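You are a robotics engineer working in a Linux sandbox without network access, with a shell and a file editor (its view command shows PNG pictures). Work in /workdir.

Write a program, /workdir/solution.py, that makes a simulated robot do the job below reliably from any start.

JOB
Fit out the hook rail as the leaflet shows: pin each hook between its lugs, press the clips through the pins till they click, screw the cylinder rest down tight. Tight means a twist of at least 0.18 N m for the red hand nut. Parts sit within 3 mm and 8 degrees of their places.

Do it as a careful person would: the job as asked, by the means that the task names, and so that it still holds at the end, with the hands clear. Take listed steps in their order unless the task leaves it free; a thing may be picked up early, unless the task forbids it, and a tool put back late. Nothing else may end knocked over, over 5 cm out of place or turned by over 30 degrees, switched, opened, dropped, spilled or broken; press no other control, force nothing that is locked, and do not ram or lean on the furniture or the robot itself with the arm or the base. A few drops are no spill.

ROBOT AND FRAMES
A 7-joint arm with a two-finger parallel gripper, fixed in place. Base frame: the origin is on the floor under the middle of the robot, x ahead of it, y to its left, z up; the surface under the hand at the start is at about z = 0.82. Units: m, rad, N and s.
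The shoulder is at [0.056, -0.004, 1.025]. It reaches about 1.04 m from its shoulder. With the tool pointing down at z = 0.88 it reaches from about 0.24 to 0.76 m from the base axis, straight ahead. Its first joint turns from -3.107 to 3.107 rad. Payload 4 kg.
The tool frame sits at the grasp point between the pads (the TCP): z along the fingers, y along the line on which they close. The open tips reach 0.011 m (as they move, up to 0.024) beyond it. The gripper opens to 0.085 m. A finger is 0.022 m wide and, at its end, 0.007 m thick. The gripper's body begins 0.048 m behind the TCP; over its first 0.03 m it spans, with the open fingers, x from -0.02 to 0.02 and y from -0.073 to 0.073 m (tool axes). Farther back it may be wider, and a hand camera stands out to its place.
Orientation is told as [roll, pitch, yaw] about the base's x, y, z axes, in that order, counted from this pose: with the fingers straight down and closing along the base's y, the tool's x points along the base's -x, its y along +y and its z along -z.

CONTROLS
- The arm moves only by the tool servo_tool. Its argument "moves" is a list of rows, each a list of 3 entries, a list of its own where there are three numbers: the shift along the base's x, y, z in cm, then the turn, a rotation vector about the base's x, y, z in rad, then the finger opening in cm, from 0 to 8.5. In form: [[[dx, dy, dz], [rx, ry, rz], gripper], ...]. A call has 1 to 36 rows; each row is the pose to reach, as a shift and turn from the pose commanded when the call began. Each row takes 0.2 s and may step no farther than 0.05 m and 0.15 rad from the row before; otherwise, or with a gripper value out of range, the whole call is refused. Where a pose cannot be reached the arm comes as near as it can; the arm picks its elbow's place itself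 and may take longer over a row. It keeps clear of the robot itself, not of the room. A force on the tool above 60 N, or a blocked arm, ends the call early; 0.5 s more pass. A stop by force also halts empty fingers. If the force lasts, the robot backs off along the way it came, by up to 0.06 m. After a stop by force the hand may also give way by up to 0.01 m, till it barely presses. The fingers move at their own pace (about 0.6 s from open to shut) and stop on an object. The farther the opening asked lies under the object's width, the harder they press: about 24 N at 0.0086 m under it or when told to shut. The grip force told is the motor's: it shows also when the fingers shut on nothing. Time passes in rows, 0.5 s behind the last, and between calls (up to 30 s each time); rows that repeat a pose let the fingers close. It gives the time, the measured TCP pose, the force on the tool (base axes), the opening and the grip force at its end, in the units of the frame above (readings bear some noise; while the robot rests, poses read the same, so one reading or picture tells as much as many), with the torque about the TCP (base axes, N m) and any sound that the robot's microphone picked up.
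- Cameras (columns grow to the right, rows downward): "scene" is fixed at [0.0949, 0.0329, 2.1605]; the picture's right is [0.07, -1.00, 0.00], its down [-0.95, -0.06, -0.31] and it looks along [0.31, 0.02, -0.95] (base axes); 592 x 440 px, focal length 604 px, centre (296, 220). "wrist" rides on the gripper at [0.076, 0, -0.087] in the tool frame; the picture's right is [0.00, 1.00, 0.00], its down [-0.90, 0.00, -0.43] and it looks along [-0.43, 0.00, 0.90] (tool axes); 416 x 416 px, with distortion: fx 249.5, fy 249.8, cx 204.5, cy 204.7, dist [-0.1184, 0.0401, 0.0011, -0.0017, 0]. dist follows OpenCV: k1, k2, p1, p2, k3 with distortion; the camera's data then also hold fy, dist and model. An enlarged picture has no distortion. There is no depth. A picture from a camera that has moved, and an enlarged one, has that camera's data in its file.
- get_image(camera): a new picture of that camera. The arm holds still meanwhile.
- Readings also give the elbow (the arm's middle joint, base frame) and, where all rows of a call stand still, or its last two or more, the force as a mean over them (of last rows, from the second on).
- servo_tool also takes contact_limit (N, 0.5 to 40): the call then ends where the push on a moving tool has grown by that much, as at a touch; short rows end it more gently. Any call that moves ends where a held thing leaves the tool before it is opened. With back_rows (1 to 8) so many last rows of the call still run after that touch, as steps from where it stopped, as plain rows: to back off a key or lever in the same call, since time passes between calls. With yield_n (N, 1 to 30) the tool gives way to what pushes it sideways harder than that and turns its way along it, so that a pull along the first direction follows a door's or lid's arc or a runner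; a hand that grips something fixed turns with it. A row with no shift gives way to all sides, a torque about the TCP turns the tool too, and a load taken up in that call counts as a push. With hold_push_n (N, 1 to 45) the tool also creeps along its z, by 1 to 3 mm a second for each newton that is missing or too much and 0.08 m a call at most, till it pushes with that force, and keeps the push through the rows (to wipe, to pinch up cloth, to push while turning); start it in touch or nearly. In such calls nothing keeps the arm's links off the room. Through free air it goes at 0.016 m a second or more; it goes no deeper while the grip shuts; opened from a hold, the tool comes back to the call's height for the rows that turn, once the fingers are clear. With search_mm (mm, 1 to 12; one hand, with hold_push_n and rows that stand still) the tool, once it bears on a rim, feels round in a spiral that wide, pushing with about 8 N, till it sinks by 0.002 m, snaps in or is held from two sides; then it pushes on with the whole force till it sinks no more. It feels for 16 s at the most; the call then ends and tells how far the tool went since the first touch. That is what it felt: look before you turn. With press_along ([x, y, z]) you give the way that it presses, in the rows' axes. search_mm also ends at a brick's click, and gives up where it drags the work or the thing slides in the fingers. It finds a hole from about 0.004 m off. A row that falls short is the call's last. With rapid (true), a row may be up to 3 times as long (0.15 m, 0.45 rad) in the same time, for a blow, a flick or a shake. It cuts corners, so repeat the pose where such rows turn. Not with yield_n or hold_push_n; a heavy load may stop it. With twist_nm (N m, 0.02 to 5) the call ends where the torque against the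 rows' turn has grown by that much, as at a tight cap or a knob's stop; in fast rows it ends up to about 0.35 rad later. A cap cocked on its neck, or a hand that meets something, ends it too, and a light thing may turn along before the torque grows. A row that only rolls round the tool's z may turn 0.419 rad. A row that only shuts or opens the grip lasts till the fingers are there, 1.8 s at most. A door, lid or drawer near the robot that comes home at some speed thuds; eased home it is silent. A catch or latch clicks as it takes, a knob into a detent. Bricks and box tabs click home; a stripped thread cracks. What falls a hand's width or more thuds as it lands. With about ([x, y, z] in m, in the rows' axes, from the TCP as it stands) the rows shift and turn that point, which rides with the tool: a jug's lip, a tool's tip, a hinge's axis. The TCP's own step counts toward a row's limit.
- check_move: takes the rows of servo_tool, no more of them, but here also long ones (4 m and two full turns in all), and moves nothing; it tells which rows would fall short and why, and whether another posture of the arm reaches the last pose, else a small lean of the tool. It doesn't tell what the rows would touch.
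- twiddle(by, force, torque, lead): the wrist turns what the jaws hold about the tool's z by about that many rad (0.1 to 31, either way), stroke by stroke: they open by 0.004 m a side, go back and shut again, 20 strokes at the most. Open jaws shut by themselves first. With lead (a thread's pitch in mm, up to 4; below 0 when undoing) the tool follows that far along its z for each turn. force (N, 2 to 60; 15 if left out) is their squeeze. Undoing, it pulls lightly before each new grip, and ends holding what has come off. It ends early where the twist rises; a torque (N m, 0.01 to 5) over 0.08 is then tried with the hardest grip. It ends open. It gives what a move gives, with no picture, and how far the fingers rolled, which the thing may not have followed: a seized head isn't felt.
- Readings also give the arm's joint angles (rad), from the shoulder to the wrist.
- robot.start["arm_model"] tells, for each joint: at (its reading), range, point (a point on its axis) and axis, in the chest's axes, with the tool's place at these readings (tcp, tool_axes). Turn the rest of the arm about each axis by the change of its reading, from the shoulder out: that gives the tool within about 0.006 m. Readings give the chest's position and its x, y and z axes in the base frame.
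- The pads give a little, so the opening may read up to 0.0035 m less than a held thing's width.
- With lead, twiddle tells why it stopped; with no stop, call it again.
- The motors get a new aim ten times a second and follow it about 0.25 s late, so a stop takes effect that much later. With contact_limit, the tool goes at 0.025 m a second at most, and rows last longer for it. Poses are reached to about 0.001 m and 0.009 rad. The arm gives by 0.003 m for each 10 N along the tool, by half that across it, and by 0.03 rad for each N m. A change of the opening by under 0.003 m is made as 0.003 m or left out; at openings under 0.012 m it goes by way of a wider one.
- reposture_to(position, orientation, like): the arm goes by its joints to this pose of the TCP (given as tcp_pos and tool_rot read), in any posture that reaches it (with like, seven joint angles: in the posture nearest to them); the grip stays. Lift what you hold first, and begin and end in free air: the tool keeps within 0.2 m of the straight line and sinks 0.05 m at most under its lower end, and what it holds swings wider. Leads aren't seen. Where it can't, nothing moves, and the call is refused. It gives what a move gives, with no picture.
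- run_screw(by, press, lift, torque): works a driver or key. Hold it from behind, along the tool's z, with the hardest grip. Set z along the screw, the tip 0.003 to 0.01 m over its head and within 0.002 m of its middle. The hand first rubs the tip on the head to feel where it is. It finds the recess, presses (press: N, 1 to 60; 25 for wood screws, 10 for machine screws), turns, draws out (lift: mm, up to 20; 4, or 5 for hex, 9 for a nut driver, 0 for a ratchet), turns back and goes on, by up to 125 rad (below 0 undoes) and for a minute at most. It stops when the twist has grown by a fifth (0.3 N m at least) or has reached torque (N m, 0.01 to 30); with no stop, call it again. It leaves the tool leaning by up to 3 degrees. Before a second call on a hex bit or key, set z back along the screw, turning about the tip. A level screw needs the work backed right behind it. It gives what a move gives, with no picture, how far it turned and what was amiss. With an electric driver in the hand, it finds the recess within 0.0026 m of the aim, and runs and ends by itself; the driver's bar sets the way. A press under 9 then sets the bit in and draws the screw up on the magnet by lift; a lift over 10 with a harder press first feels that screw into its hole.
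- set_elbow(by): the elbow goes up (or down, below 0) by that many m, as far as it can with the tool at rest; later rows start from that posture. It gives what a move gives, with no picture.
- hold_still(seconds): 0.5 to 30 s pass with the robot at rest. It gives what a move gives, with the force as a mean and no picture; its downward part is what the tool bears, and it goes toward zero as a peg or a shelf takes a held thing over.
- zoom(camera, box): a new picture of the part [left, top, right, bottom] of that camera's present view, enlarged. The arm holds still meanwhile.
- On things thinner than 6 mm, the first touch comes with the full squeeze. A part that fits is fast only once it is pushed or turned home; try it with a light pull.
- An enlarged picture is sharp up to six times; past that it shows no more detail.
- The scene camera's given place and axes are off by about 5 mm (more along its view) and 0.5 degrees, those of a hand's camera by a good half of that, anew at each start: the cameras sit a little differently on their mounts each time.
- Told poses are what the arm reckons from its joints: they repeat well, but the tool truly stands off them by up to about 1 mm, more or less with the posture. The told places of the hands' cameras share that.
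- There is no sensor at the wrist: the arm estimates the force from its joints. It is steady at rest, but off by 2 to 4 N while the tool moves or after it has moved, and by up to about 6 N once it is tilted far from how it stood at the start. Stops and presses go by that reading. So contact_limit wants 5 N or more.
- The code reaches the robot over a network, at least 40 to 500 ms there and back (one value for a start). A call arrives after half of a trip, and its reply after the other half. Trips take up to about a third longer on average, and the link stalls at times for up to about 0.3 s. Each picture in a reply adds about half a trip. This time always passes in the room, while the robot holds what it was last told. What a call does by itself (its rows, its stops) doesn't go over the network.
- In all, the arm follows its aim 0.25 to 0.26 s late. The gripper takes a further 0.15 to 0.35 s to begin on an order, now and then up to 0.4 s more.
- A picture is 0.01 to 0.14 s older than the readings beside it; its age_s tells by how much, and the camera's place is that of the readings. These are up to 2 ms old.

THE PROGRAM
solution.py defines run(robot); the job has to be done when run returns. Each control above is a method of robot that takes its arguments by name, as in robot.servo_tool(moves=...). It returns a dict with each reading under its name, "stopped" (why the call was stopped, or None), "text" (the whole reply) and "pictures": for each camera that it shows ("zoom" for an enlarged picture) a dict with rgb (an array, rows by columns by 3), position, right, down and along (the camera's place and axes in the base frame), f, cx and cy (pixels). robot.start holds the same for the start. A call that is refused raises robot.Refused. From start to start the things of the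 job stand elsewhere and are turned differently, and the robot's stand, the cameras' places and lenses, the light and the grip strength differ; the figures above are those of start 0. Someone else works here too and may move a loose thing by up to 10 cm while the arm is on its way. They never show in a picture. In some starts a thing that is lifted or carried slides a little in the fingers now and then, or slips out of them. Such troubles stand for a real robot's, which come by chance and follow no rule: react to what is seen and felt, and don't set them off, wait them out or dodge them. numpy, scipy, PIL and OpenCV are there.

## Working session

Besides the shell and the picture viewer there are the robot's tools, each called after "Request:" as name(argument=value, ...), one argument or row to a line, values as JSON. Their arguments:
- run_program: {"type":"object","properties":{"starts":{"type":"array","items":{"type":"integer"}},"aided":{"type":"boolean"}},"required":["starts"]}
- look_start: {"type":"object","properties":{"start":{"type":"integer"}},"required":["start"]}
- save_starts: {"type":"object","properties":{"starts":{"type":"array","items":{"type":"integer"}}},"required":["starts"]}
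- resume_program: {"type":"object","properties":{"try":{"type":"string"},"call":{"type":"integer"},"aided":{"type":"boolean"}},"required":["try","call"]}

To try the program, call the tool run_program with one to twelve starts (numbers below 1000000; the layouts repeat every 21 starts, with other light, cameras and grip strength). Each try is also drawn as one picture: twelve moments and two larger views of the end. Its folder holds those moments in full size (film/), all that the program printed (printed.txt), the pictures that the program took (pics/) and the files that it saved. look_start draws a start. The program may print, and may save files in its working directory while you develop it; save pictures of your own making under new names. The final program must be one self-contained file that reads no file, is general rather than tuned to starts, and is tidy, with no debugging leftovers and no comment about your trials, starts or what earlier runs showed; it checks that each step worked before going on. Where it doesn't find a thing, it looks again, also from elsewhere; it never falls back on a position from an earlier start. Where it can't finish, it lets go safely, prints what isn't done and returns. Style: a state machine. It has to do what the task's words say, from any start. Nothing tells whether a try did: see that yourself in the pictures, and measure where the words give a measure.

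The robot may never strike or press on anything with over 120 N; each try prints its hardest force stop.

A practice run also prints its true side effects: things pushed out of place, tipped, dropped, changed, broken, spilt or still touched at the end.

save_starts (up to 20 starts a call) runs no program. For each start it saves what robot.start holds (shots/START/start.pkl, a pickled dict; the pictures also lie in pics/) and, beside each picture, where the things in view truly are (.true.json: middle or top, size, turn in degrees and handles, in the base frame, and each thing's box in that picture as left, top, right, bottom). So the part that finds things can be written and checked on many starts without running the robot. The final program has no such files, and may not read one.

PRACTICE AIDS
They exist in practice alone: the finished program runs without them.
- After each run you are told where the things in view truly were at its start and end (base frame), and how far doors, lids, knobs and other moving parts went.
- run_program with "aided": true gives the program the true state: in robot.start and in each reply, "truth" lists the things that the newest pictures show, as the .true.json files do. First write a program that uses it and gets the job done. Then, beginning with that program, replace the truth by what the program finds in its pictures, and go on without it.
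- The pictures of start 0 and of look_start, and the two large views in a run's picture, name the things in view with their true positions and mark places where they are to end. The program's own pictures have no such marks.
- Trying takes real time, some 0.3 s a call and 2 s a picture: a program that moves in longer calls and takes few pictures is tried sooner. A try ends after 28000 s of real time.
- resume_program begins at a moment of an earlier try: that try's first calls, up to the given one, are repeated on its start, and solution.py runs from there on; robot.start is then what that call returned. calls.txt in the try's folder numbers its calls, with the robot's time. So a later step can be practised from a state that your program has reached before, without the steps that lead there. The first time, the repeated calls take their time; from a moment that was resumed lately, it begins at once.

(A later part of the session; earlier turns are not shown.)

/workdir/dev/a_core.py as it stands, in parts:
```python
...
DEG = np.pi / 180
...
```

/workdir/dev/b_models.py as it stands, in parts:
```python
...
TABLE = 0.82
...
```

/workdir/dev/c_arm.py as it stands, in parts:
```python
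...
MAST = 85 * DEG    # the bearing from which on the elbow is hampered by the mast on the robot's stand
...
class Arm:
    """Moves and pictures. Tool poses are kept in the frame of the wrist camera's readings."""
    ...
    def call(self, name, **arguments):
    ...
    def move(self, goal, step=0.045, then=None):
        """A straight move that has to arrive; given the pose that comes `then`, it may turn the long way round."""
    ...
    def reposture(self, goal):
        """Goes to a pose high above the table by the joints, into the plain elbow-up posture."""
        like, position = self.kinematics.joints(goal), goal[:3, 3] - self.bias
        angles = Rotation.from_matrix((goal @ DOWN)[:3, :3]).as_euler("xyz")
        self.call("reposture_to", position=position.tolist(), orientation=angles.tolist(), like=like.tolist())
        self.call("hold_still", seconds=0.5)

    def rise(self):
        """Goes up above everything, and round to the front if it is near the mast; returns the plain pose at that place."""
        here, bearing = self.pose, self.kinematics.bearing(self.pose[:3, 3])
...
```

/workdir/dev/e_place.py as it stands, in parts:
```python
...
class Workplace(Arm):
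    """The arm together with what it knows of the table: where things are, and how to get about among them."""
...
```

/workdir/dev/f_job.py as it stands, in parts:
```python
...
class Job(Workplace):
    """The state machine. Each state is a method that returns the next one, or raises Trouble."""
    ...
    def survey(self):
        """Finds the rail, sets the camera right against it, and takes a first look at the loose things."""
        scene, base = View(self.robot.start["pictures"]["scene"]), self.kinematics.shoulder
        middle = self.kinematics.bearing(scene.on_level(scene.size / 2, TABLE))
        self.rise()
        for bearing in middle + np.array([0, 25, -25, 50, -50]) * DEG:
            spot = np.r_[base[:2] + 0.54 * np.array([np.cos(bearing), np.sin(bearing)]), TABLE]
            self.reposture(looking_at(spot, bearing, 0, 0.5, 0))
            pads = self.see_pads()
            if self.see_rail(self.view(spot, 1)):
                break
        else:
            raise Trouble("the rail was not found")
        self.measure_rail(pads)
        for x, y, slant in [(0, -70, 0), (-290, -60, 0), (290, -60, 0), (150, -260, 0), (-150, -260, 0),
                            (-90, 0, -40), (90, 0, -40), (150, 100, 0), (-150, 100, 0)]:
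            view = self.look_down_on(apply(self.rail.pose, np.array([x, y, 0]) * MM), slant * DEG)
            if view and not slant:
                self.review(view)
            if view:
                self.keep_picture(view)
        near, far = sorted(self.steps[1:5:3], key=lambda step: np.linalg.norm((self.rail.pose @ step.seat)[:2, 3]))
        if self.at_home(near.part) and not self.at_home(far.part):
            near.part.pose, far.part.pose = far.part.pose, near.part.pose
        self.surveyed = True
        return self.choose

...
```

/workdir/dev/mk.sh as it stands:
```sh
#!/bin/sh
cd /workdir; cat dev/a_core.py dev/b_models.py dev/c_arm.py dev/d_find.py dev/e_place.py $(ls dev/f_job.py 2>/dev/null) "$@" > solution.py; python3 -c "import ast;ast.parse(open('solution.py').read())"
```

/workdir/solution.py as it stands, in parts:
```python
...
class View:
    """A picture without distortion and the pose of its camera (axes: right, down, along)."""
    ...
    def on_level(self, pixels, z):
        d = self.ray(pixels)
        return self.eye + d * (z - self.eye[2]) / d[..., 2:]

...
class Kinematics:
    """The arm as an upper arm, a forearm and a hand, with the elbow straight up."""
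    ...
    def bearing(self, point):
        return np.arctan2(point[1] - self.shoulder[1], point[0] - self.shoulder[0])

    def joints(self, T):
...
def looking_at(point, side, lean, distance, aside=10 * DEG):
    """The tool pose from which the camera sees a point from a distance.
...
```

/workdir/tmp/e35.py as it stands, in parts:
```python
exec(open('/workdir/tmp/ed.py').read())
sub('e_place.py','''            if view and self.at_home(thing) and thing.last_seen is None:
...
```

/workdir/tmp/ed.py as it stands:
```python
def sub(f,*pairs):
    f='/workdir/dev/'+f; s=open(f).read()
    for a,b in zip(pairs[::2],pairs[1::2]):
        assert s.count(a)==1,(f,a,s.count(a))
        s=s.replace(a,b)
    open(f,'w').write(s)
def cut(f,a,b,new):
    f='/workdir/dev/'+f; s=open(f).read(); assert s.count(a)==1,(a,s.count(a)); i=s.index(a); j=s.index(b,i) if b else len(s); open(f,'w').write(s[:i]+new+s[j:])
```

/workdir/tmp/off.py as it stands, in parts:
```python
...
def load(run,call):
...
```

View /workdir/runs/066_start57/film.png

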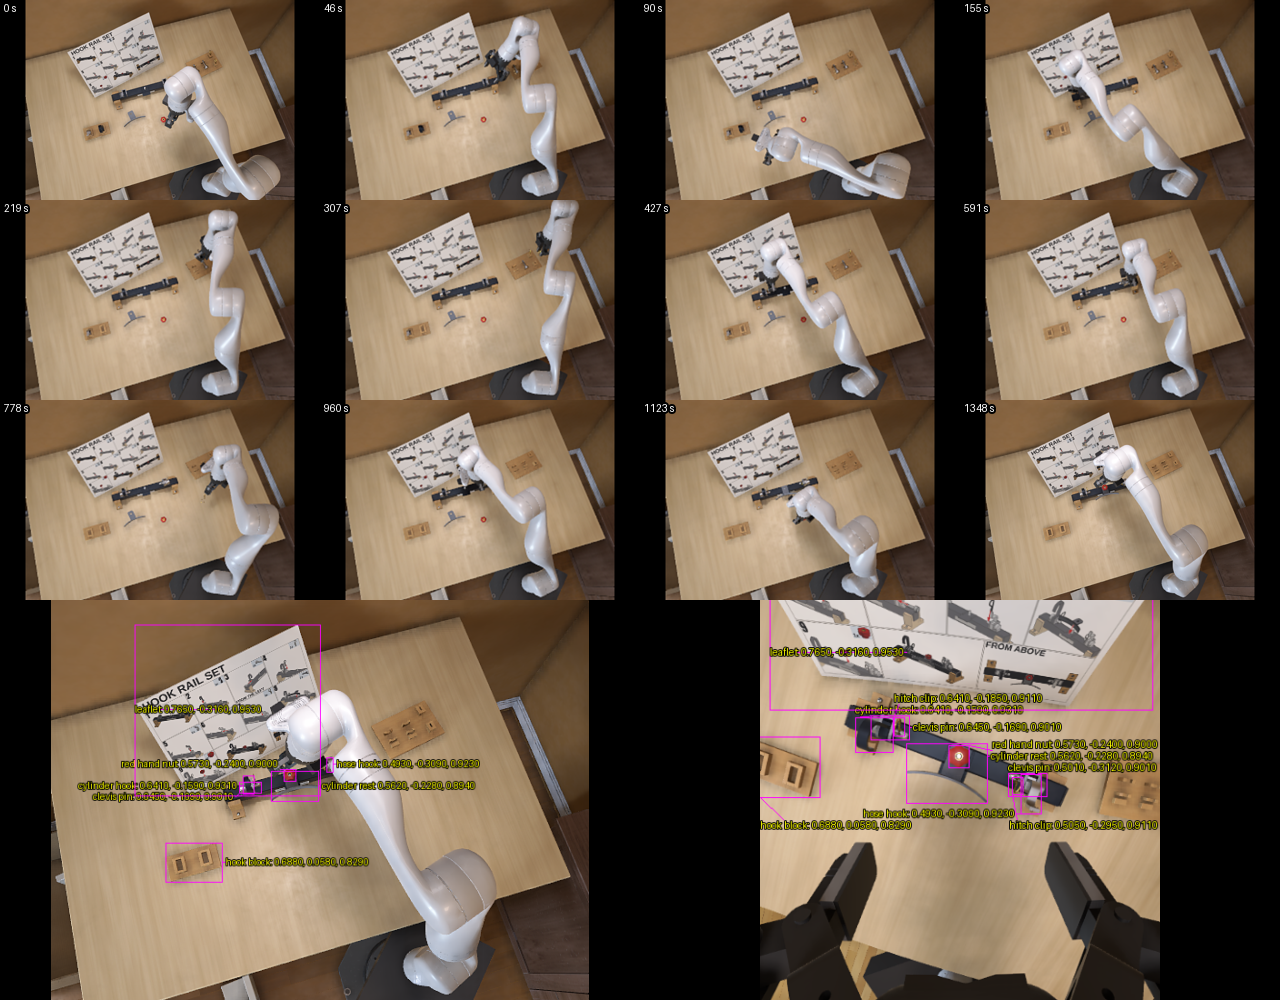

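```bash
cd /workdir; ls runs/066_start57 | head; head -5 runs/066_start57/calls.txt; for s in 53 54 55 56 57 62; do echo "== $s"; grep -n -i -E "twiddle|click|snap|pop|thud|left the tool" runs/066_start$s/calls.txt | cut -c1-230; done; cat tmp/pics.py
```

```text
calls.txt
film
film.png
pics
printed.txt
solution.py
1 1.5 s servo_tool
2 3.2 s servo_tool
3 4.5 s servo_tool
4 12.9 s reposture_to
5 14.1 s hold_still
== 53
696:696 1558.7 s twiddle
697:697 1618.8 s twiddle
698:698 1679.8 s twiddle
699:699 1692.8 s twiddle
== 54
515:515 1244.5 s twiddle
516:516 1306.9 s twiddle
517:517 1368.5 s twiddle
518:518 1381.2 s twiddle
== 55
420:420 947.5 s twiddle
421:421 1005.8 s twiddle
422:422 1066.2 s twiddle
423:423 1079.5 s twiddle
== 56
861:861 1843.9 s twiddle
862:862 1904.4 s twiddle
863:863 1964.6 s twiddle
864:864 1977.2 s twiddle
== 57
565:565 1188.6 s twiddle
566:566 1248.8 s twiddle
567:567 1308.8 s twiddle
568:568 1330.8 s twiddle
== 62
334:334 825.4 s twiddle
335:335 885.1 s twiddle
336:336 945.9 s twiddle
337:337 959.0 s twiddle
import sys,glob,cv2,numpy as np,os
run,a,b,nc,sz=sys.argv[1],*map(int,sys.argv[2:6])
fs=[f for f in sorted(glob.glob(f'/workdir/runs/{run}/pics/*_zoom.png')) if a<=int(os.path.basename(f).split('_')[0])<=b]
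ims=[]
for f in fs:
    im=cv2.resize(cv2.imread(f),(sz,sz),interpolation=cv2.INTER_AREA); cv2.putText(im,os.path.basename(f).split('_')[0],(3,16),0,.55,(0,255,0),2); ims.append(im)
while len(ims)%nc: ims.append(ims[0]*0)
cv2.imwrite('/workdir/tmp/a.png',np.vstack([np.hstack(ims[i:i+nc]) for i in range(0,len(ims),nc)]))
```

Request:
run_program(
  starts=[58,59,60,61,63,64],
)

```text
start 58: the program ran to its end; ended at 36 s after 36 calls; force stops 0; side effects: none; picture: runs/067_start58/film.png
truly, at the start (base frame, m): cylinder hook middle [0.057, 0.512, 0.873], turned -80.0 degrees; clevis pin middle [0.275, 0.228, 0.831], turned -51.0 degrees; hose hook middle [0.047, 0.577, 0.865], turned -80.0 degrees; clevis pin middle [0.379, 0.246, 0.845], turned 81.0 degrees; cylinder rest middle [0.262, 0.437, 0.828], turned 14.0 degrees; hitch clip middle [0.431, 0.224, 0.852], turned -9.0 degrees; hitch clip middle [0.439, 0.279, 0.852], turned -9.0 degrees; red hand nut middle [0.185, 0.329, 0.83], turned 23.0 degrees; pin block middle [0.379, 0.25, 0.832], turned -9.0 degrees; hook block middle [0.06, 0.546, 0.829], turned -80.0 degrees
truly, at the end (base frame, m): cylinder hook middle [0.057, 0.512, 0.873], turned -80.0 degrees; clevis pin middle [0.275, 0.228, 0.831], turned -51.0 degrees; hose hook middle [0.047, 0.577, 0.865], turned -80.0 degrees; clevis pin middle [0.379, 0.246, 0.845], turned 81.0 degrees; cylinder rest middle [0.262, 0.437, 0.828], turned 14.0 degrees; hitch clip middle [0.431, 0.224, 0.852], turned -9.0 degrees; hitch clip middle [0.439, 0.279, 0.852], turned -9.0 degrees; red hand nut middle [0.185, 0.329, 0.83], turned 23.0 degrees; pin block middle [0.379, 0.25, 0.832], turned -9.0 degrees; leaflet middle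 [0.467, 0.608, 0.953], turned -54.0 degrees
Trouble: reposture_to was refused: it found no way there; nothing moved.
Trouble: reposture_to was refused: it found no way there; nothing moved.
Trouble: reposture_to was refused: it found no way there; nothing moved.
Trouble: reposture_to was refused: it found no way there; nothing moved.
Trouble: reposture_to was refused: it found no way there; nothing moved.
Trouble: reposture_to was refused: it found no way there; nothing moved.
Trouble: reposture_to was refused: it found no way there; nothing moved.
Trouble: reposture_to was refused: it found no way there; nothing moved.
Trouble: reposture_to was refused: it found no way there; nothing moved.
Not done: cylinder hook, left pin, left clip, hose hook, right pin, right clip, cylinder rest, hand nut.

start 59: the program ran to its end; ended at 1108 s after 459 calls; force stops 0; side effects: none; picture: runs/067_start59/film.png
truly, at the start (base frame, m): cylinder hook middle [0.224, 0.541, 0.873], turned -37.0 degrees; clevis pin middle [0.551, 0.267, 0.828], turned -155.0 degrees; hose hook middle [0.172, 0.582, 0.865], turned -37.0 degrees; clevis pin middle [0.602, 0.122, 0.845], turned -154.0 degrees; cylinder rest middle [0.378, 0.342, 0.828], turned 151.0 degrees; hitch clip middle [0.625, 0.074, 0.852], turned -68.0 degrees; hitch clip middle [0.677, 0.095, 0.852], turned -68.0 degrees; red hand nut middle [0.627, 0.301, 0.83], turned -87.0 degrees
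truly, at the end (base frame, m): cylinder hook middle [0.373, 0.499, 0.931], turned -45.0 degrees; clevis pin middle [0.381, 0.503, 0.901], turned -44.0 degrees; hose hook middle [0.521, 0.352, 0.923], turned -45.0 degrees; clevis pin middle [0.524, 0.36, 0.901], turned 134.0 degrees; cylinder rest middle [0.441, 0.42, 0.894], turned -45.0 degrees; hitch clip middle [0.399, 0.5, 0.91], turned -45.0 degrees; hitch clip middle [0.506, 0.363, 0.91], turned 135.0 degrees; red hand nut middle [0.453, 0.431, 0.9], turned 109.0 degrees; leaflet middle [0.548, 0.596, 0.953], turned -40.0 degrees; hook block middle [0.203, 0.568, 0.829], turned -37.0 degrees
The hook rail is fitted out.

start 60: the program ran to its end; ended at 1255 s after 481 calls; force stops 0; side effects: none; picture: runs/067_start60/film.png
truly, at the start (base frame, m): cylinder hook middle [0.162, 0.656, 0.873], turned -21.0 degrees; clevis pin middle [0.392, 0.292, 0.832], turned 92.0 degrees; hose hook middle [0.101, 0.681, 0.865], turned -21.0 degrees; clevis pin middle [0.42, 0.203, 0.833], turned 88.0 degrees; cylinder rest middle [0.333, 0.402, 0.828], turned -6.0 degrees; hitch clip middle [0.499, 0.179, 0.852], turned -48.0 degrees; hitch clip middle [0.541, 0.217, 0.852], turned -48.0 degrees; red hand nut middle [0.608, 0.261, 0.83], turned -70.0 degrees
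truly, at the end (base frame, m): cylinder hook middle [0.302, 0.569, 0.931], turned -45.0 degrees; clevis pin middle [0.311, 0.574, 0.901], turned -44.0 degrees; hose hook middle [0.45, 0.423, 0.923], turned -45.0 degrees; clevis pin middle [0.454, 0.43, 0.901], turned 134.0 degrees; cylinder rest middle [0.37, 0.491, 0.894], turned -45.0 degrees; hitch clip middle [0.437, 0.434, 0.911], turned 134.0 degrees; hitch clip middle [0.328, 0.57, 0.91], turned -45.0 degrees; red hand nut middle [0.382, 0.502, 0.9], turned -112.0 degrees; leaflet middle [0.545, 0.685, 0.953], turned -42.0 degrees; pin block middle [0.475, 0.232, 0.832], turned -47.0 degrees; hook block middle [0.135, 0.676, 0.829], turned -21.0 degrees
The hook rail is fitted out.

start 61: the program ran to its end; ended at 1000 s after 402 calls; force stops 0; side effects: none; picture: runs/067_start61/film.png
truly, at the start (base frame, m): cylinder hook middle [0.137, 0.642, 0.873], turned -30.0 degrees; clevis pin middle [0.499, 0.213, 0.845], turned 66.0 degrees; hose hook middle [0.08, 0.677, 0.865], turned -30.0 degrees; clevis pin middle [0.549, 0.191, 0.845], turned 66.0 degrees; cylinder rest middle [0.259, 0.434, 0.828], turned -128.0 degrees; hitch clip middle [0.593, 0.155, 0.852], turned -24.0 degrees; hitch clip middle [0.616, 0.206, 0.852], turned -24.0 degrees; red hand nut middle [0.683, 0.394, 0.83], turned -88.0 degrees; hook block middle [0.113, 0.667, 0.829], turned -30.0 degrees; leaflet middle [0.422, 0.656, 0.953], turned -50.0 degrees
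truly, at the end (base frame, m): cylinder hook middle [0.266, 0.535, 0.931], turned -45.0 degrees; clevis pin middle [0.275, 0.539, 0.901], turned -44.0 degrees; hose hook middle [0.415, 0.388, 0.923], turned -45.0 degrees; clevis pin middle [0.418, 0.395, 0.901], turned 134.0 degrees; cylinder rest middle [0.335, 0.455, 0.894], turned -46.0 degrees; hitch clip middle [0.401, 0.398, 0.91], turned 135.0 degrees; hitch clip middle [0.293, 0.535, 0.91], turned -45.0 degrees; red hand nut middle [0.347, 0.467, 0.9], turned 128.0 degrees; leaflet middle [0.422, 0.656, 0.953], turned -50.0 degrees; hook block middle [0.113, 0.667, 0.829], turned -30.0 degrees
The hook rail is fitted out.

start 63: the program ran to its end; ended at 906 s after 357 calls; force stops 0; side effects: none; picture: runs/067_start63/film.png
truly, at the start (base frame, m): cylinder hook middle [0.533, 0.349, 0.873], turned -122.0 degrees; clevis pin middle [0.609, -0.145, 0.845], turned 5.0 degrees; hose hook middle [0.569, 0.404, 0.865], turned -122.0 degrees; clevis pin middle [0.614, -0.2, 0.845], turned 5.0 degrees; cylinder rest middle [0.454, 0.074, 0.828], turned 58.0 degrees; hitch clip middle [0.605, -0.256, 0.852], turned -85.0 degrees; hitch clip middle [0.661, -0.251, 0.852], turned -85.0 degrees; red hand nut middle [0.466, -0.159, 0.83], turned -23.0 degrees; pin block middle [0.618, -0.199, 0.832], turned -85.0 degrees
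truly, at the end (base frame, m): cylinder hook middle [0.616, 0.189, 0.931], turned -90.0 degrees; clevis pin middle [0.625, 0.187, 0.901], turned -89.0 degrees; hose hook middle [0.618, -0.019, 0.923], turned -90.0 degrees; clevis pin middle [0.625, -0.016, 0.901], turned 89.0 degrees; cylinder rest middle [0.609, 0.085, 0.894], turned -90.0 degrees; hitch clip middle [0.636, 0.172, 0.91], turned -90.0 degrees; hitch clip middle [0.616, -0.002, 0.911], turned 89.0 degrees; red hand nut middle [0.625, 0.085, 0.9], turned 25.0 degrees; leaflet middle [0.816, -0.02, 0.953], turned -84.0 degrees; pin block middle [0.618, -0.199, 0.832], turned -85.0 degrees; hook block middle [0.558, 0.372, 0.829], turned -122.0 degrees
The hook rail is fitted out.

start 64: the program ran to its end; ended at 42 s after 36 calls; force stops 0; side effects: none; picture: runs/067_start64/film.png
truly, at the start (base frame, m): cylinder hook middle [0.039, 0.536, 0.873], turned -47.0 degrees; clevis pin middle [0.345, 0.259, 0.832], turned 104.0 degrees; hose hook middle [-0.005, 0.585, 0.865], turned -47.0 degrees; clevis pin middle [0.436, 0.216, 0.845], turned 59.0 degrees; cylinder rest middle [0.191, 0.396, 0.828], turned 110.0 degrees; hitch clip middle [0.476, 0.176, 0.852], turned -31.0 degrees; hitch clip middle [0.505, 0.223, 0.852], turned -31.0 degrees; red hand nut middle [0.364, 0.353, 0.83], turned -61.0 degrees; hook block middle [0.023, 0.566, 0.829], turned -47.0 degrees
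truly, at the end (base frame, m): cylinder hook middle [0.039, 0.536, 0.873], turned -47.0 degrees; clevis pin middle [0.345, 0.259, 0.832], turned 104.0 degrees; hose hook middle [-0.005, 0.585, 0.865], turned -47.0 degrees; clevis pin middle [0.436, 0.216, 0.845], turned 59.0 degrees; cylinder rest middle [0.191, 0.396, 0.828], turned 110.0 degrees; hitch clip middle [0.476, 0.176, 0.852], turned -31.0 degrees; hitch clip middle [0.505, 0.223, 0.852], turned -31.0 degrees; red hand nut middle [0.364, 0.353, 0.83], turned -61.0 degrees; leaflet middle [0.515, 0.518, 0.953], turned -47.0 degrees; pin block middle [0.438, 0.219, 0.832], turned -31.0 degrees
Trouble: reposture_to was refused: it found no way there; nothing moved.
Trouble: reposture_to was refused: it found no way there; nothing moved.
Trouble: reposture_to was refused: it found no way there; nothing moved.
Trouble: reposture_to was refused: it found no way there; nothing moved.
Trouble: reposture_to was refused: it found no way there; nothing moved.
Trouble: reposture_to was refused: it found no way there; nothing moved.
Trouble: reposture_to was refused: it found no way there; nothing moved.
Trouble: reposture_to was refused: it found no way there; nothing moved.
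Trouble: reposture_to was refused: it found no way there; nothing moved.
Not done: cylinder hook, left pin, left clip, hose hook, right pin, right clip, cylinder rest, hand nut.
```

```bash
cd /workdir; awk '$2>660 && $2<1010' runs/066_start57/calls.txt | awk '{printf "%s:%s:%s ", $1,int($2),substr($4,1,2)}' | fold -w 200
```

```text
335:660:se 336:660:zo 337:664:se 338:665:se 339:666:zo 340:668:se 341:669:zo 342:673:se 343:673:zo 344:677:se 345:681:se 346:683:se 347:683:zo 348:688:se 349:692:se 350:692:zo 351:698:se 352:699:zo 35
3:703:se 354:703:zo 355:707:se 356:707:zo 357:711:se 358:711:zo 359:715:se 360:719:se 361:721:se 362:721:zo 363:723:se 364:726:se 365:728:se 366:731:se 367:731:zo 368:732:se 369:736:se 370:738:se 371:
740:se 372:740:zo 373:741:se 374:744:se 375:746:se 376:748:se 377:750:se 378:754:se 379:756:se 380:756:zo 381:760:se 382:764:se 383:764:zo 384:767:se 385:767:zo 386:771:se 387:773:se 388:774:zo 389:77
8:se 390:782:se 391:784:se 392:784:zo 393:788:se 394:792:se 395:793:zo 396:799:se 397:800:zo 398:804:se 399:804:zo 400:808:se 401:809:zo 402:813:se 403:813:zo 404:816:se 405:819:se 406:820:zo 407:821:
se 408:825:se 409:826:se 410:830:se 411:831:se 412:834:se 413:835:se 414:838:se 415:838:zo 416:843:se 417:846:se 418:848:se 419:848:zo 420:852:se 421:854:se 422:855:se 423:857:se 424:858:se 425:861:se
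 426:863:se 427:865:se 428:870:se 429:872:se 430:872:zo 431:876:se 432:877:se 433:878:zo 434:880:se 435:884:se 436:885:se 437:885:zo 438:887:se 439:891:se 440:893:se 441:895:se 442:895:zo 443:899:se 4
44:902:se 445:906:se 446:910:se 447:912:se 448:915:se 449:916:se 450:916:zo 451:920:se 452:924:se 453:926:se 454:928:se 455:930:se 456:932:se 457:935:se 458:935:zo 459:939:se 460:942:se 461:943:zo 462
:945:se 463:947:se 464:947:zo 465:949:se 466:950:se 467:954:se 468:955:se 469:958:se 470:959:se 471:962:se 472:963:se 473:964:se 474:966:se 475:967:se 476:970:se 477:972:se 478:973:se 479:978:se 480:9
81:se 481:983:se 482:983:zo 483:987:se 484:990:se 485:990:zo 486:993:se 487:995:se 488:996:se 489:998:se 490:999:se 491:1000:se 492:1002:se 493:1003:se 494:1004:se 495:1006:se 496:1007:se 497:1008:se 
498:1009:se 
```

Request:
save_starts(
  starts=[58,64,53,54,55,56,57,59,60,61,62,63],
)

```text
shots/58: start.pkl, pics/000_scene.true.json, pics/000_wrist.true.json
shots/64: start.pkl, pics/000_scene.true.json, pics/000_wrist.true.json
shots/53: start.pkl, pics/000_scene.true.json, pics/000_wrist.true.json
shots/54: start.pkl, pics/000_scene.true.json, pics/000_wrist.true.json
shots/55: start.pkl, pics/000_scene.true.json, pics/000_wrist.true.json
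shots/56: start.pkl, pics/000_scene.true.json, pics/000_wrist.true.json
shots/57: start.pkl, pics/000_scene.true.json, pics/000_wrist.true.json
shots/59: start.pkl, pics/000_scene.true.json, pics/000_wrist.true.json
shots/60: start.pkl, pics/000_scene.true.json, pics/000_wrist.true.json
shots/61: start.pkl, pics/000_scene.true.json, pics/000_wrist.true.json
shots/62: start.pkl, pics/000_scene.true.json, pics/000_wrist.true.json
shots/63: start.pkl, pics/000_scene.true.json, pics/000_wrist.true.json
```

```bash
cd /workdir; head -12 runs/067_start58/calls.txt; head -12 runs/067_start64/calls.txt; python3 - <<'EOF'
import pickle,glob,numpy as np,sys
sys.path.insert(0,'/workdir')
import solution as S
np.set_printoptions(precision=2,suppress=True,linewidth=200)
for f in sorted(glob.glob('shots/*/start.pkl'),key=lambda f:int(f.split('/')[1])):
    s=pickle.load(open(f,'rb')); k=S.Kinematics(s); sc=S.View(s['pictures']['scene'])
    mid=k.bearing(sc.on_level(sc.size/2,S.TABLE))
    spot=np.r_[k.shoulder[:2]+0.54*np.array([np.cos(mid),np.sin(mid)]),S.TABLE]
    T=S.looking_at(spot,mid,0,0.5,0)
    print(f.split('/')[1],np.array(s['tcp_pos']),np.array(s['tool_rot']),np.array(s['joint angles']),'sh',k.shoulder,'mid',round(mid/S.DEG),'goal',T[:3,3],k.joints(T))
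print(k.limits)
EOF
```

```text
1 1.6 s servo_tool
2 3.6 s servo_tool
3 5.0 s servo_tool
4 6.6 s servo_tool
5 7.8 s servo_tool
6 9.0 s servo_tool
7 10.4 s servo_tool
8 11.6 s servo_tool
9 12.9 s servo_tool
10 14.2 s servo_tool
11 15.5 s servo_tool
12 16.7 s servo_tool
1 1.6 s servo_tool
2 4.8 s servo_tool
3 6.4 s servo_tool
4 8.0 s servo_tool
5 9.4 s servo_tool
6 10.7 s servo_tool
7 12.4 s servo_tool
8 13.8 s servo_tool
9 15.1 s servo_tool
10 16.8 s servo_tool
11 18.1 s servo_tool
12 19.5 s servo_tool
0 [0.46 0.03 1.12] [0. 0. 0.] [-0.71  0.42 -1.21  1.38  0.39  1.61  2.69] sh [ 0.06 -0.    1.02] mid 8 goal [0.56 0.07 1.21] [ 0.14  0.15  0.    1.26  0.    1.28 -0.  ]
1 [0.12 0.36 1.18] [0. 0. 0.] [ 1.46  0.12  0.07  1.29 -0.01  1.74  1.75] sh [ 0.07 -0.    1.02] mid 43 goal [0.44 0.35 1.21] [ 0.75  0.15  0.    1.26  0.    1.28 -0.  ]
2 [0.38 0.25 1.15] [0. 0. 0.] [ 0.62  0.24 -0.06  1.24  0.01  1.67  2.46] sh [ 0.06 -0.    1.02] mid 69 goal [0.25 0.47 1.21] [ 1.2   0.15  0.    1.26 -0.    1.28  0.  ]
3 [ 0.36 -0.12  1.15] [0. 0. 0.] [-0.27  0.01  0.11  1.52 -0.    1.61 -2.77] sh [ 0.06 -0.01  1.02] mid 27 goal [0.51 0.22 1.21] [ 0.46  0.15  0.    1.26 -0.    1.28  0.  ]
4 [0.5  0.21 1.1 ] [ 0. -0. -0.] [ 0.09  0.5  -0.66  1.12  0.3   1.61  2.46] sh [ 0.06 -0.01  1.02] mid -8 goal [ 0.56 -0.08  1.21] [-0.15  0.15  0.    1.26  0.    1.28 -0.  ]
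5 [-0.    0.38  1.17] [0. 0. 0.] [ 1.74  0.17  0.01  1.27 -0.    1.7   1.41] sh [0.07 0.   1.02] mid 52 goal [0.37 0.4  1.21] [ 0.92  0.15  0.    1.26  0.    1.28 -0.  ]
6 [0.11 0.36 1.15] [0. 0. 0.] [ 1.4   0.12 -0.03  1.42  0.    1.61  1.71] sh [ 0.07 -0.    1.02] mid 68 goal [0.26 0.47 1.21] [ 1.18  0.15  0.    1.26 -0.    1.28  0.  ]
7 [0.   0.38 1.16] [0. 0. 0.] [ 1.76  0.16  0.05  1.32 -0.01  1.66  1.43] sh [0.07 0.   1.02] mid 53 goal [0.37 0.41 1.21] [ 0.93  0.15  0.    1.26  0.    1.28 -0.  ]
8 [0.46 0.05 1.11] [0. 0. 0.] [-0.68  0.43 -1.23  1.39  0.41  1.6   2.63] sh [ 0.06 -0.    1.02] mid -25 goal [ 0.52 -0.22  1.21] [-0.44  0.15  0.    1.26  0.    1.28 -0.  ]
9 [0.39 0.24 1.17] [ 0.  0. -0.] [ 0.56  0.24 -0.07  1.17  0.02  1.73  2.51] sh [ 0.06 -0.    1.02] mid 51 goal [0.38 0.39 1.21] [ 0.89  0.15  0.    1.26 -0.    1.28  0.  ]
10 [ 0.35 -0.15  1.2 ] [0. 0. 0.] [ 0.    0.03  0.52  1.33 -0.01  1.79 -2.63] sh [ 0.06 -0.01  1.02] mid 18 goal [0.54 0.15 1.21] [ 0.32  0.15  0.    1.26  0.    1.28 -0.  ]
11 [0.18 0.33 1.17] [0. 0. 0.] [ 1.24  0.09  0.02  1.38 -0.    1.67  1.92] sh [ 0.07 -0.    1.02] mid 42 goal [0.44 0.34 1.21] [ 0.73  0.15  0.    1.26 -0.    1.28  0.  ]
12 [0.17 0.34 1.19] [0. 0. 0.] [ 1.32  0.11  0.07  1.27 -0.01  1.76  1.89] sh [ 0.07 -0.    1.02] mid 65 goal [0.28 0.46 1.21] [1.14 0.15 0.   1.26 0.   1.28 0.  ]
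13 [0.37 0.07 1.16] [-0.   -0.01 -0.  ] [ 2.05 -0.42  1.26  1.51  0.41  1.75  2.4 ] sh [0.06 0.   1.02] mid 47 goal [0.41 0.37 1.21] [ 0.82  0.15  0.    1.26  0.    1.28 -0.  ]
14 [-0.03  0.38  1.17] [0. 0. 0.] [ 1.56  0.19 -0.31  1.24  0.06  1.71  1.28] sh [ 0.07 -0.    1.02] mid 63 goal [0.3  0.45 1.21] [ 1.1   0.15  0.    1.26  0.    1.28 -0.  ]
15 [ 0.31 -0.29  1.11] [0. 0. 0.] [-0.84  0.17  0.02  1.46 -0.    1.51 -2.29] sh [ 0.06 -0.    1.02] mid -41 goal [ 0.44 -0.33  1.21] [-0.71  0.15  0.    1.26 -0.    1.28  0.  ]
16 [0.29 0.24 1.18] [0. 0. 0.] [ 0.93  0.04  0.13  1.4  -0.01  1.7   2.34] sh [ 0.06 -0.    1.02] mid 72 goal [0.22 0.48 1.21] [ 1.25  0.15  0.    1.26  0.    1.28 -0.  ]
17 [0.27 0.26 1.12] [ 0. -0.  0.] [ 0.86  0.05 -0.02  1.58  0.    1.51  2.25] sh [ 0.06 -0.    1.02] mid 58 goal [0.34 0.43 1.21] [ 1.01  0.15  0.    1.26  0.    1.28 -0.  ]
18 [-0.04  0.44  1.08] [0. 0. 0.] [ 1.59  0.35 -0.28  1.35  0.09  1.45  1.27] sh [0.07 0.   1.02] mid 63 goal [0.3  0.45 1.21] [ 1.09  0.15  0.    1.26  0.    1.28 -0.  ]
19 [0.37 0.27 1.13] [0. 0. 0.] [ 0.71  0.24 -0.    1.3   0.    1.6   2.43] sh [ 0.06 -0.    1.02] mid 57 goal [0.34 0.42 1.21] [ 1.    0.15  0.    1.26  0.    1.28 -0.  ]
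20 [0.2  0.39 1.1 ] [ 0.  0. -0.] [ 1.23  0.25 -0.    1.41  0.    1.49  1.9 ] sh [ 0.07 -0.    1.02] mid 51 goal [0.39 0.39 1.21] [ 0.89  0.15  0.    1.26  0.    1.28 -0.  ]
53 [0.41 0.15 1.1 ] [ 0. -0.  0.] [-0.16  0.23 -0.71  1.49  0.15  1.48  2.6 ] sh [ 0.06 -0.01  1.02] mid 54 goal [0.36 0.41 1.21] [ 0.94  0.15  0.    1.26 -0.    1.28  0.  ]
54 [-0.11  0.36  1.17] [0. 0. 0.] [ 1.33  0.34 -1.02  1.22  0.29  1.73  0.86] sh [ 0.07 -0.    1.02] mid 62 goal [0.3  0.45 1.21] [ 1.08  0.15  0.    1.26 -0.    1.28  0.  ]
55 [0.37 0.04 1.14] [ 0.  0. -0.] [ 2.   -0.52  1.21  1.59  0.49  1.73  2.38] sh [0.07 0.   1.02] mid 44 goal [0.43 0.36 1.21] [ 0.77  0.15  0.    1.26 -0.    1.28  0.  ]
56 [0.2  0.32 1.16] [0. 0. 0.] [ 1.14  0.08 -0.01  1.41  0.    1.65  1.99] sh [ 0.06 -0.    1.02] mid 38 goal [0.46 0.31 1.21] [ 0.67  0.15  0.    1.26  0.    1.28 -0.  ]
57 [ 0.35 -0.13  1.18] [ 0. -0.  0.] [-0.14  0.02  0.29  1.4  -0.01  1.72 -2.72] sh [ 0.06 -0.01  1.02] mid -29 goal [ 0.5  -0.25  1.21] [-0.51  0.15  0.    1.26  0.    1.28 -0.  ]
58 [0.18 0.33 1.13] [-0.  0.  0.] [ 1.22  0.09 -0.    1.51  0.    1.55  1.92] sh [ 0.07 -0.    1.02] mid 78 goal [0.17 0.5  1.21] [ 1.36  0.15  0.    1.26 -0.    1.28  0.  ]
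59 [0.29 0.24 1.14] [ 0. -0.  0.] [ 0.8   0.04 -0.01  1.5   0.    1.59  2.33] sh [ 0.06 -0.    1.02] mid 44 goal [0.43 0.35 1.21] [ 0.77  0.15  0.    1.26  0.    1.28 -0.  ]
60 [-0.07  0.37  1.14] [ 0.  0. -0.] [ 1.3   0.27 -0.82  1.35  0.19  1.61  1.04] sh [ 0.07 -0.    1.02] mid 57 goal [0.34 0.43 1.21] [ 1.    0.15  0.    1.26 -0.    1.28  0.  ]
61 [0.19 0.41 1.08] [0. 0. 0.] [ 1.25  0.29 -0.02  1.41  0.01  1.44  1.88] sh [ 0.07 -0.    1.02] mid 59 goal [0.32 0.44 1.21] [ 1.04  0.15  0.    1.26  0.    1.28 -0.  ]
62 [0.09 0.37 1.13] [-0.  0.  0.] [1.49 0.13 0.   1.46 0.   1.56 1.65] sh [ 0.07 -0.    1.02] mid 52 goal [0.37 0.4  1.21] [ 0.92  0.15  0.    1.26 -0.    1.28  0.  ]
63 [ 0.37 -0.04  1.16] [ 0. -0.  0.] [-2.12 -0.48 -1.24  1.46 -0.47  1.82 -2.34] sh [0.06 0.   1.02] mid -10 goal [ 0.56 -0.08  1.21] [-0.17  0.15  0.    1.26  0.    1.28  0.  ]
64 [0.03 0.38 1.12] [0. 0. 0.] [ 1.62  0.15 -0.03  1.45  0.01  1.55  1.49] sh [0.07 0.   1.02] mid 76 goal [0.19 0.49 1.21] [ 1.33  0.15  0.    1.26  0.    1.28 -0.  ]
[[-3.05  3.05]
 [-2.2   2.2 ]
 [-3.05  3.05]
 [ 0.03  2.53]
 [-3.05  3.05]
 [-2.04  2.04]
 [-3.05  3.05]]
```

View /workdir/runs/067_start58/film.png

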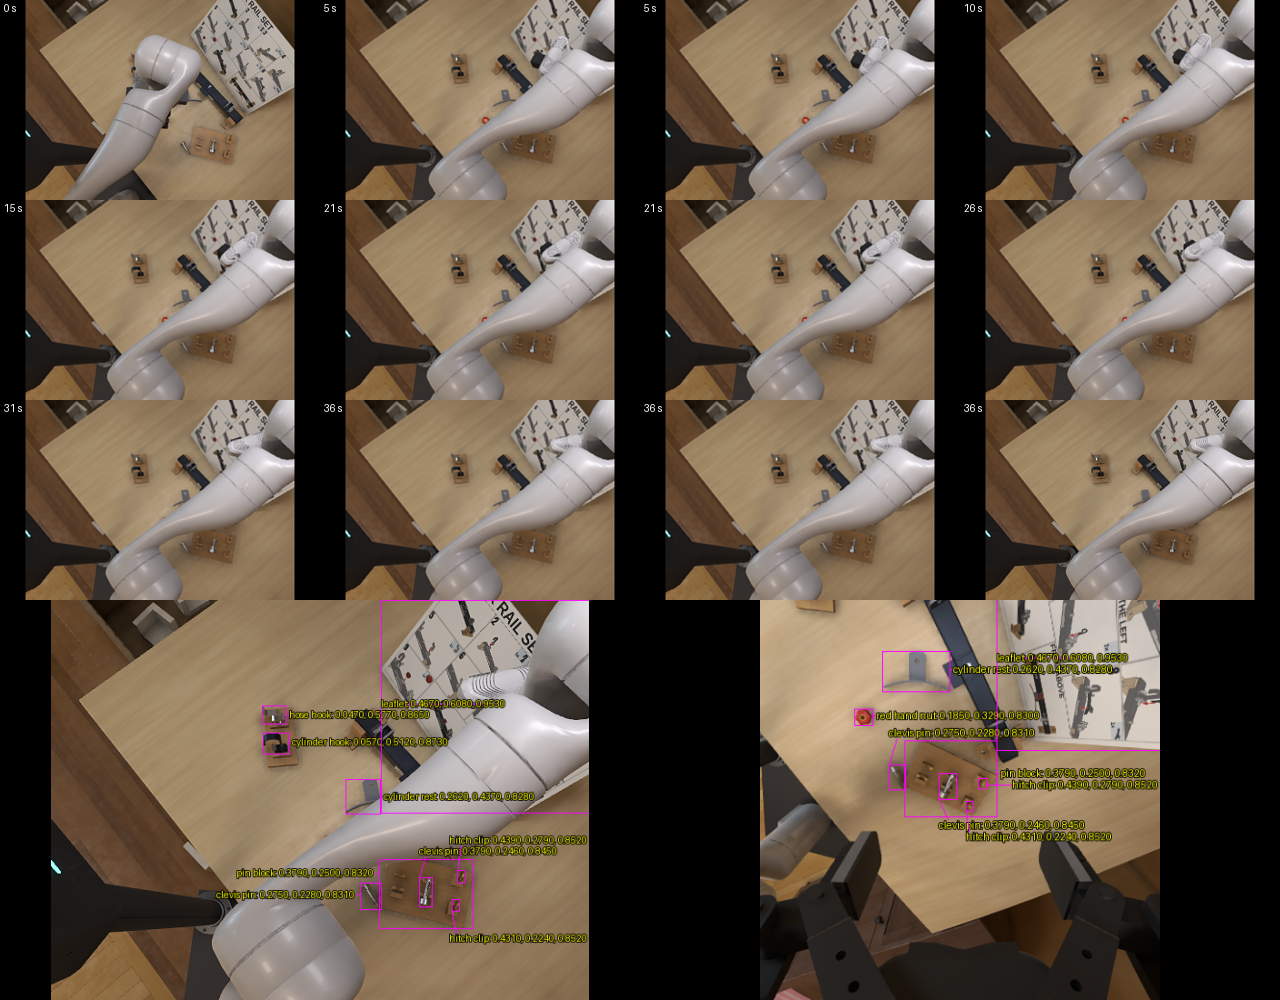

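```bash
cd /workdir; cat > /tmp/e.py <<'EOF'
exec(open('/workdir/tmp/ed.py').read())
sub('c_arm.py',
'''        """Goes to a pose high above the table by the joints, into the plain elbow-up posture."""
''',
'''        """Goes to a pose high above the table: by the joints into the plain elbow-up posture, or else straight."""
''',
'''        self.call("reposture_to", position=position.tolist(), orientation=angles.tolist(), like=like.tolist())
''',
'''        try:
            self.call("reposture_to", position=position.tolist(), orientation=angles.tolist(), like=like.tolist())
        except Trouble:
            self.move(goal, then=goal)
''')
sub('f_job.py',
'''        middle = self.kinematics.bearing(scene.on_level(scene.size / 2, TABLE))
        self.rise()
        for bearing in middle + np.array([0, 25, -25, 50, -50]) * DEG:
''',
'''        middle = min(self.kinematics.bearing(scene.on_level(scene.size / 2, TABLE)), MAST - 25 * DEG)
        self.rise()
        for bearing in np.minimum(middle + np.array([0, -25, 25, -50, 50]) * DEG, MAST - 15 * DEG):
''')
EOF
python3 /tmp/e.py; cat > tmp/probe.py <<'EOF'


# ======== dev only: stop after the rail is measured
_c0=Arm.call
def _c1(self,name,**k):
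    try: return _c0(self,name,**k)
    except Trouble as e: print('  refused:',e); raise
Arm.call=_c1
_sr=Workplace.see_rail
def _sr1(self,v):
    r=_sr(self,v); print('  see_rail',r,np.round(self.reading['joint angles'],2)); return r
Workplace.see_rail=_sr1
class _Done(Exception): pass
def _mr(self,pads): raise _Done
Workplace.measure_rail=_mr
def run(robot):
    try: Job(robot).run()
    except _Done: pass
EOF
dev/mk.sh tmp/probe.py
```

```text
(no output)
```

Request:
save_starts(
  starts=[200,201,202,203,204,205,206,207,208,209,210,211,212,213,214,215,216,217,218,219],
)

```text
shots/200: start.pkl, pics/000_scene.true.json, pics/000_wrist.true.json
shots/201: start.pkl, pics/000_scene.true.json, pics/000_wrist.true.json
shots/202: start.pkl, pics/000_scene.true.json, pics/000_wrist.true.json
shots/203: start.pkl, pics/000_scene.true.json, pics/000_wrist.true.json
shots/204: start.pkl, pics/000_scene.true.json, pics/000_wrist.true.json
shots/205: start.pkl, pics/000_scene.true.json, pics/000_wrist.true.json
shots/206: start.pkl, pics/000_scene.true.json, pics/000_wrist.true.json
shots/207: start.pkl, pics/000_scene.true.json, pics/000_wrist.true.json
shots/208: start.pkl, pics/000_scene.true.json, pics/000_wrist.true.json
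shots/209: start.pkl, pics/000_scene.true.json, pics/000_wrist.true.json
shots/210: start.pkl, pics/000_scene.true.json, pics/000_wrist.true.json
shots/211: start.pkl, pics/000_scene.true.json, pics/000_wrist.true.json
shots/212: start.pkl, pics/000_scene.true.json, pics/000_wrist.true.json
shots/213: start.pkl, pics/000_scene.true.json, pics/000_wrist.true.json
shots/214: start.pkl, pics/000_scene.true.json, pics/000_wrist.true.json
shots/215: start.pkl, pics/000_scene.true.json, pics/000_wrist.true.json
shots/216: start.pkl, pics/000_scene.true.json, pics/000_wrist.true.json
shots/217: start.pkl, pics/000_scene.true.json, pics/000_wrist.true.json
shots/218: start.pkl, pics/000_scene.true.json, pics/000_wrist.true.json
shots/219: start.pkl, pics/000_scene.true.json, pics/000_wrist.true.json
```

Request:
save_starts(
  starts=[220,221,222,223,224,225,226,227,228,229,230,231,232,233,234,235,236,237,238,239],
)

```text
shots/220: start.pkl, pics/000_scene.true.json, pics/000_wrist.true.json
shots/221: start.pkl, pics/000_scene.true.json, pics/000_wrist.true.json
shots/222: start.pkl, pics/000_scene.true.json, pics/000_wrist.true.json
shots/223: start.pkl, pics/000_scene.true.json, pics/000_wrist.true.json
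shots/224: start.pkl, pics/000_scene.true.json, pics/000_wrist.true.json
shots/225: start.pkl, pics/000_scene.true.json, pics/000_wrist.true.json
shots/226: start.pkl, pics/000_scene.true.json, pics/000_wrist.true.json
shots/227: start.pkl, pics/000_scene.true.json, pics/000_wrist.true.json
shots/228: start.pkl, pics/000_scene.true.json, pics/000_wrist.true.json
shots/229: start.pkl, pics/000_scene.true.json, pics/000_wrist.true.json
shots/230: start.pkl, pics/000_scene.true.json, pics/000_wrist.true.json
shots/231: start.pkl, pics/000_scene.true.json, pics/000_wrist.true.json
shots/232: start.pkl, pics/000_scene.true.json, pics/000_wrist.true.json
shots/233: start.pkl, pics/000_scene.true.json, pics/000_wrist.true.json
shots/234: start.pkl, pics/000_scene.true.json, pics/000_wrist.true.json
shots/235: start.pkl, pics/000_scene.true.json, pics/000_wrist.true.json
shots/236: start.pkl, pics/000_scene.true.json, pics/000_wrist.true.json
shots/237: start.pkl, pics/000_scene.true.json, pics/000_wrist.true.json
shots/238: start.pkl, pics/000_scene.true.json, pics/000_wrist.true.json
shots/239: start.pkl, pics/000_scene.true.json, pics/000_wrist.true.json
```

```bash
cd /workdir; python3 - <<'EOF'
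import pickle,glob,numpy as np,sys
sys.path.insert(0,'/workdir')
import solution as S
np.set_printoptions(precision=2,suppress=True,linewidth=200)
for f in sorted(glob.glob('shots/2??/start.pkl'),key=lambda f:int(f.split('/')[1])):
    s=pickle.load(open(f,'rb')); k=S.Kinematics(s); sc=S.View(s['pictures']['scene'])
    mid=k.bearing(sc.on_level(sc.size/2,S.TABLE)); n=int(f.split('/')[1])
    print(n,n%21,np.array(s['tcp_pos']),np.array(s['joint angles']),'mid',round(mid/S.DEG))
EOF
```

```text
200 11 [0.4  0.25 1.1 ] [ 0.51  0.26 -0.17  1.37  0.04  1.51  2.46] mid 56
201 12 [0.26 0.27 1.14] [ 0.89  0.05 -0.02  1.52  0.    1.57  2.23] mid 63
202 13 [0.38 0.27 1.13] [ 0.7   0.24 -0.    1.31  0.    1.59  2.44] mid 39
203 14 [0.27 0.27 1.14] [ 0.88  0.06 -0.03  1.49  0.    1.6   2.23] mid 56
204 15 [ 0.37 -0.09  1.2 ] [ 0.05  0.02  0.34  1.35 -0.01  1.77 -2.85] mid -25
205 16 [-0.01  0.38  1.13] [ 1.66  0.17 -0.13  1.41  0.02  1.56  1.35] mid 69
206 17 [0.11 0.36 1.19] [ 1.59  0.13  0.2   1.26 -0.02  1.76  1.74] mid 41
207 18 [0.35 0.26 1.11] [ 0.61  0.19 -0.15  1.42  0.03  1.52  2.38] mid 64
208 19 [-0.09  0.36  1.12] [ 1.33  0.29 -0.89  1.37  0.23  1.58  0.95] mid 62
209 20 [0.36 0.09 1.13] [ 2.1  -0.42  1.29  1.62  0.4   1.64  2.33] mid 54
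210 0 [0.26 0.28 1.2 ] [ 0.95  0.07 -0.    1.31  0.    1.76  2.19] mid 8
211 1 [0.19 0.32 1.14] [ 1.18  0.08 -0.    1.48  0.    1.57  1.96] mid 71
212 2 [0.09 0.43 1.11] [ 1.57  0.27  0.11  1.32 -0.03  1.55  1.68] mid 48
213 3 [ 0.41 -0.11  1.18] [ 0.2   0.14  0.64  1.29 -0.09  1.73 -2.72] mid 20
214 4 [0.37 0.28 1.1 ] [ 0.6   0.25 -0.18  1.41  0.04  1.49  2.37] mid -9
215 5 [0.42 0.11 1.1 ] [-0.61  0.36 -1.27  1.51  0.34  1.52  2.48] mid 60
216 6 [0.24 0.29 1.19] [ 1.06  0.07  0.04  1.33 -0.    1.74  2.12] mid 55
217 7 [0.4  0.29 1.11] [ 0.69  0.33 -0.02  1.24  0.01  1.57  2.44] mid 52
218 8 [0.4  0.16 1.1 ] [-0.11  0.21 -0.7   1.49  0.13  1.49  2.55] mid -21
219 9 [0.43 0.09 1.14] [-0.59  0.34 -1.19  1.37  0.32  1.64  2.58] mid 57
220 10 [0.44 0.3  1.11] [ 0.6   0.41 -0.11  1.12  0.04  1.61  2.44] mid 10
221 11 [0.15 0.34 1.18] [ 1.35  0.1   0.05  1.33 -0.01  1.71  1.85] mid 48
222 12 [0.25 0.28 1.14] [ 0.94  0.06 -0.02  1.51  0.    1.57  2.19] mid 65
223 13 [0.42 0.19 1.11] [ 0.04  0.27 -0.59  1.4   0.15  1.52  2.52] mid 46
224 14 [0.28 0.25 1.12] [ 0.83  0.05 -0.01  1.57  0.    1.53  2.3 ] mid 62
225 15 [0.47 0.03 1.1 ] [-0.74  0.53 -1.36  1.4   0.52  1.62  2.58] mid -22
226 16 [0.19 0.33 1.13] [1.19 0.09 0.   1.51 0.   1.55 1.95] mid 77
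227 17 [0.16 0.34 1.18] [ 1.34  0.1   0.06  1.32 -0.01  1.72  1.86] mid 40
228 18 [0.26 0.34 1.11] [ 1.01  0.21 -0.04  1.42  0.01  1.52  2.09] mid 65
229 19 [0.33 0.18 1.18] [ 0.39  0.04 -0.19  1.41  0.01  1.7   2.55] mid 64
230 20 [0.42 0.15 1.12] [-0.18  0.25 -0.76  1.39  0.17  1.57  2.57] mid 60
231 0 [0.43 0.17 1.18] [ 0.15  0.25 -0.39  1.18  0.1   1.73  2.63] mid 7
232 1 [-0.1   0.36  1.17] [ 1.35  0.32 -0.95  1.21  0.26  1.74  0.9 ] mid 71
233 2 [0.1  0.36 1.15] [ 1.63  0.12  0.2   1.4  -0.02  1.63  1.71] mid 57
234 3 [ 0.35 -0.14  1.17] [-0.3   0.02  0.17  1.46 -0.    1.67 -2.67] mid 22
235 4 [ 0.37 -0.27  1.17] [-0.58  0.24  0.21  1.17 -0.05  1.73 -2.37] mid -6
236 5 [0.11 0.36 1.12] [1.44 0.12 0.   1.49 0.   1.53 1.71] mid 59
237 6 [0.37 0.09 1.19] [ 2.18 -0.44  1.25  1.42  0.43  1.84  2.31] mid 55
238 7 [0.26 0.27 1.19] [ 0.94  0.07  0.02  1.33 -0.    1.74  2.21] mid 48
239 8 [0.34 0.16 1.19] [ 0.48  0.03 -0.02  1.38 -0.    1.73  2.63] mid -18
```

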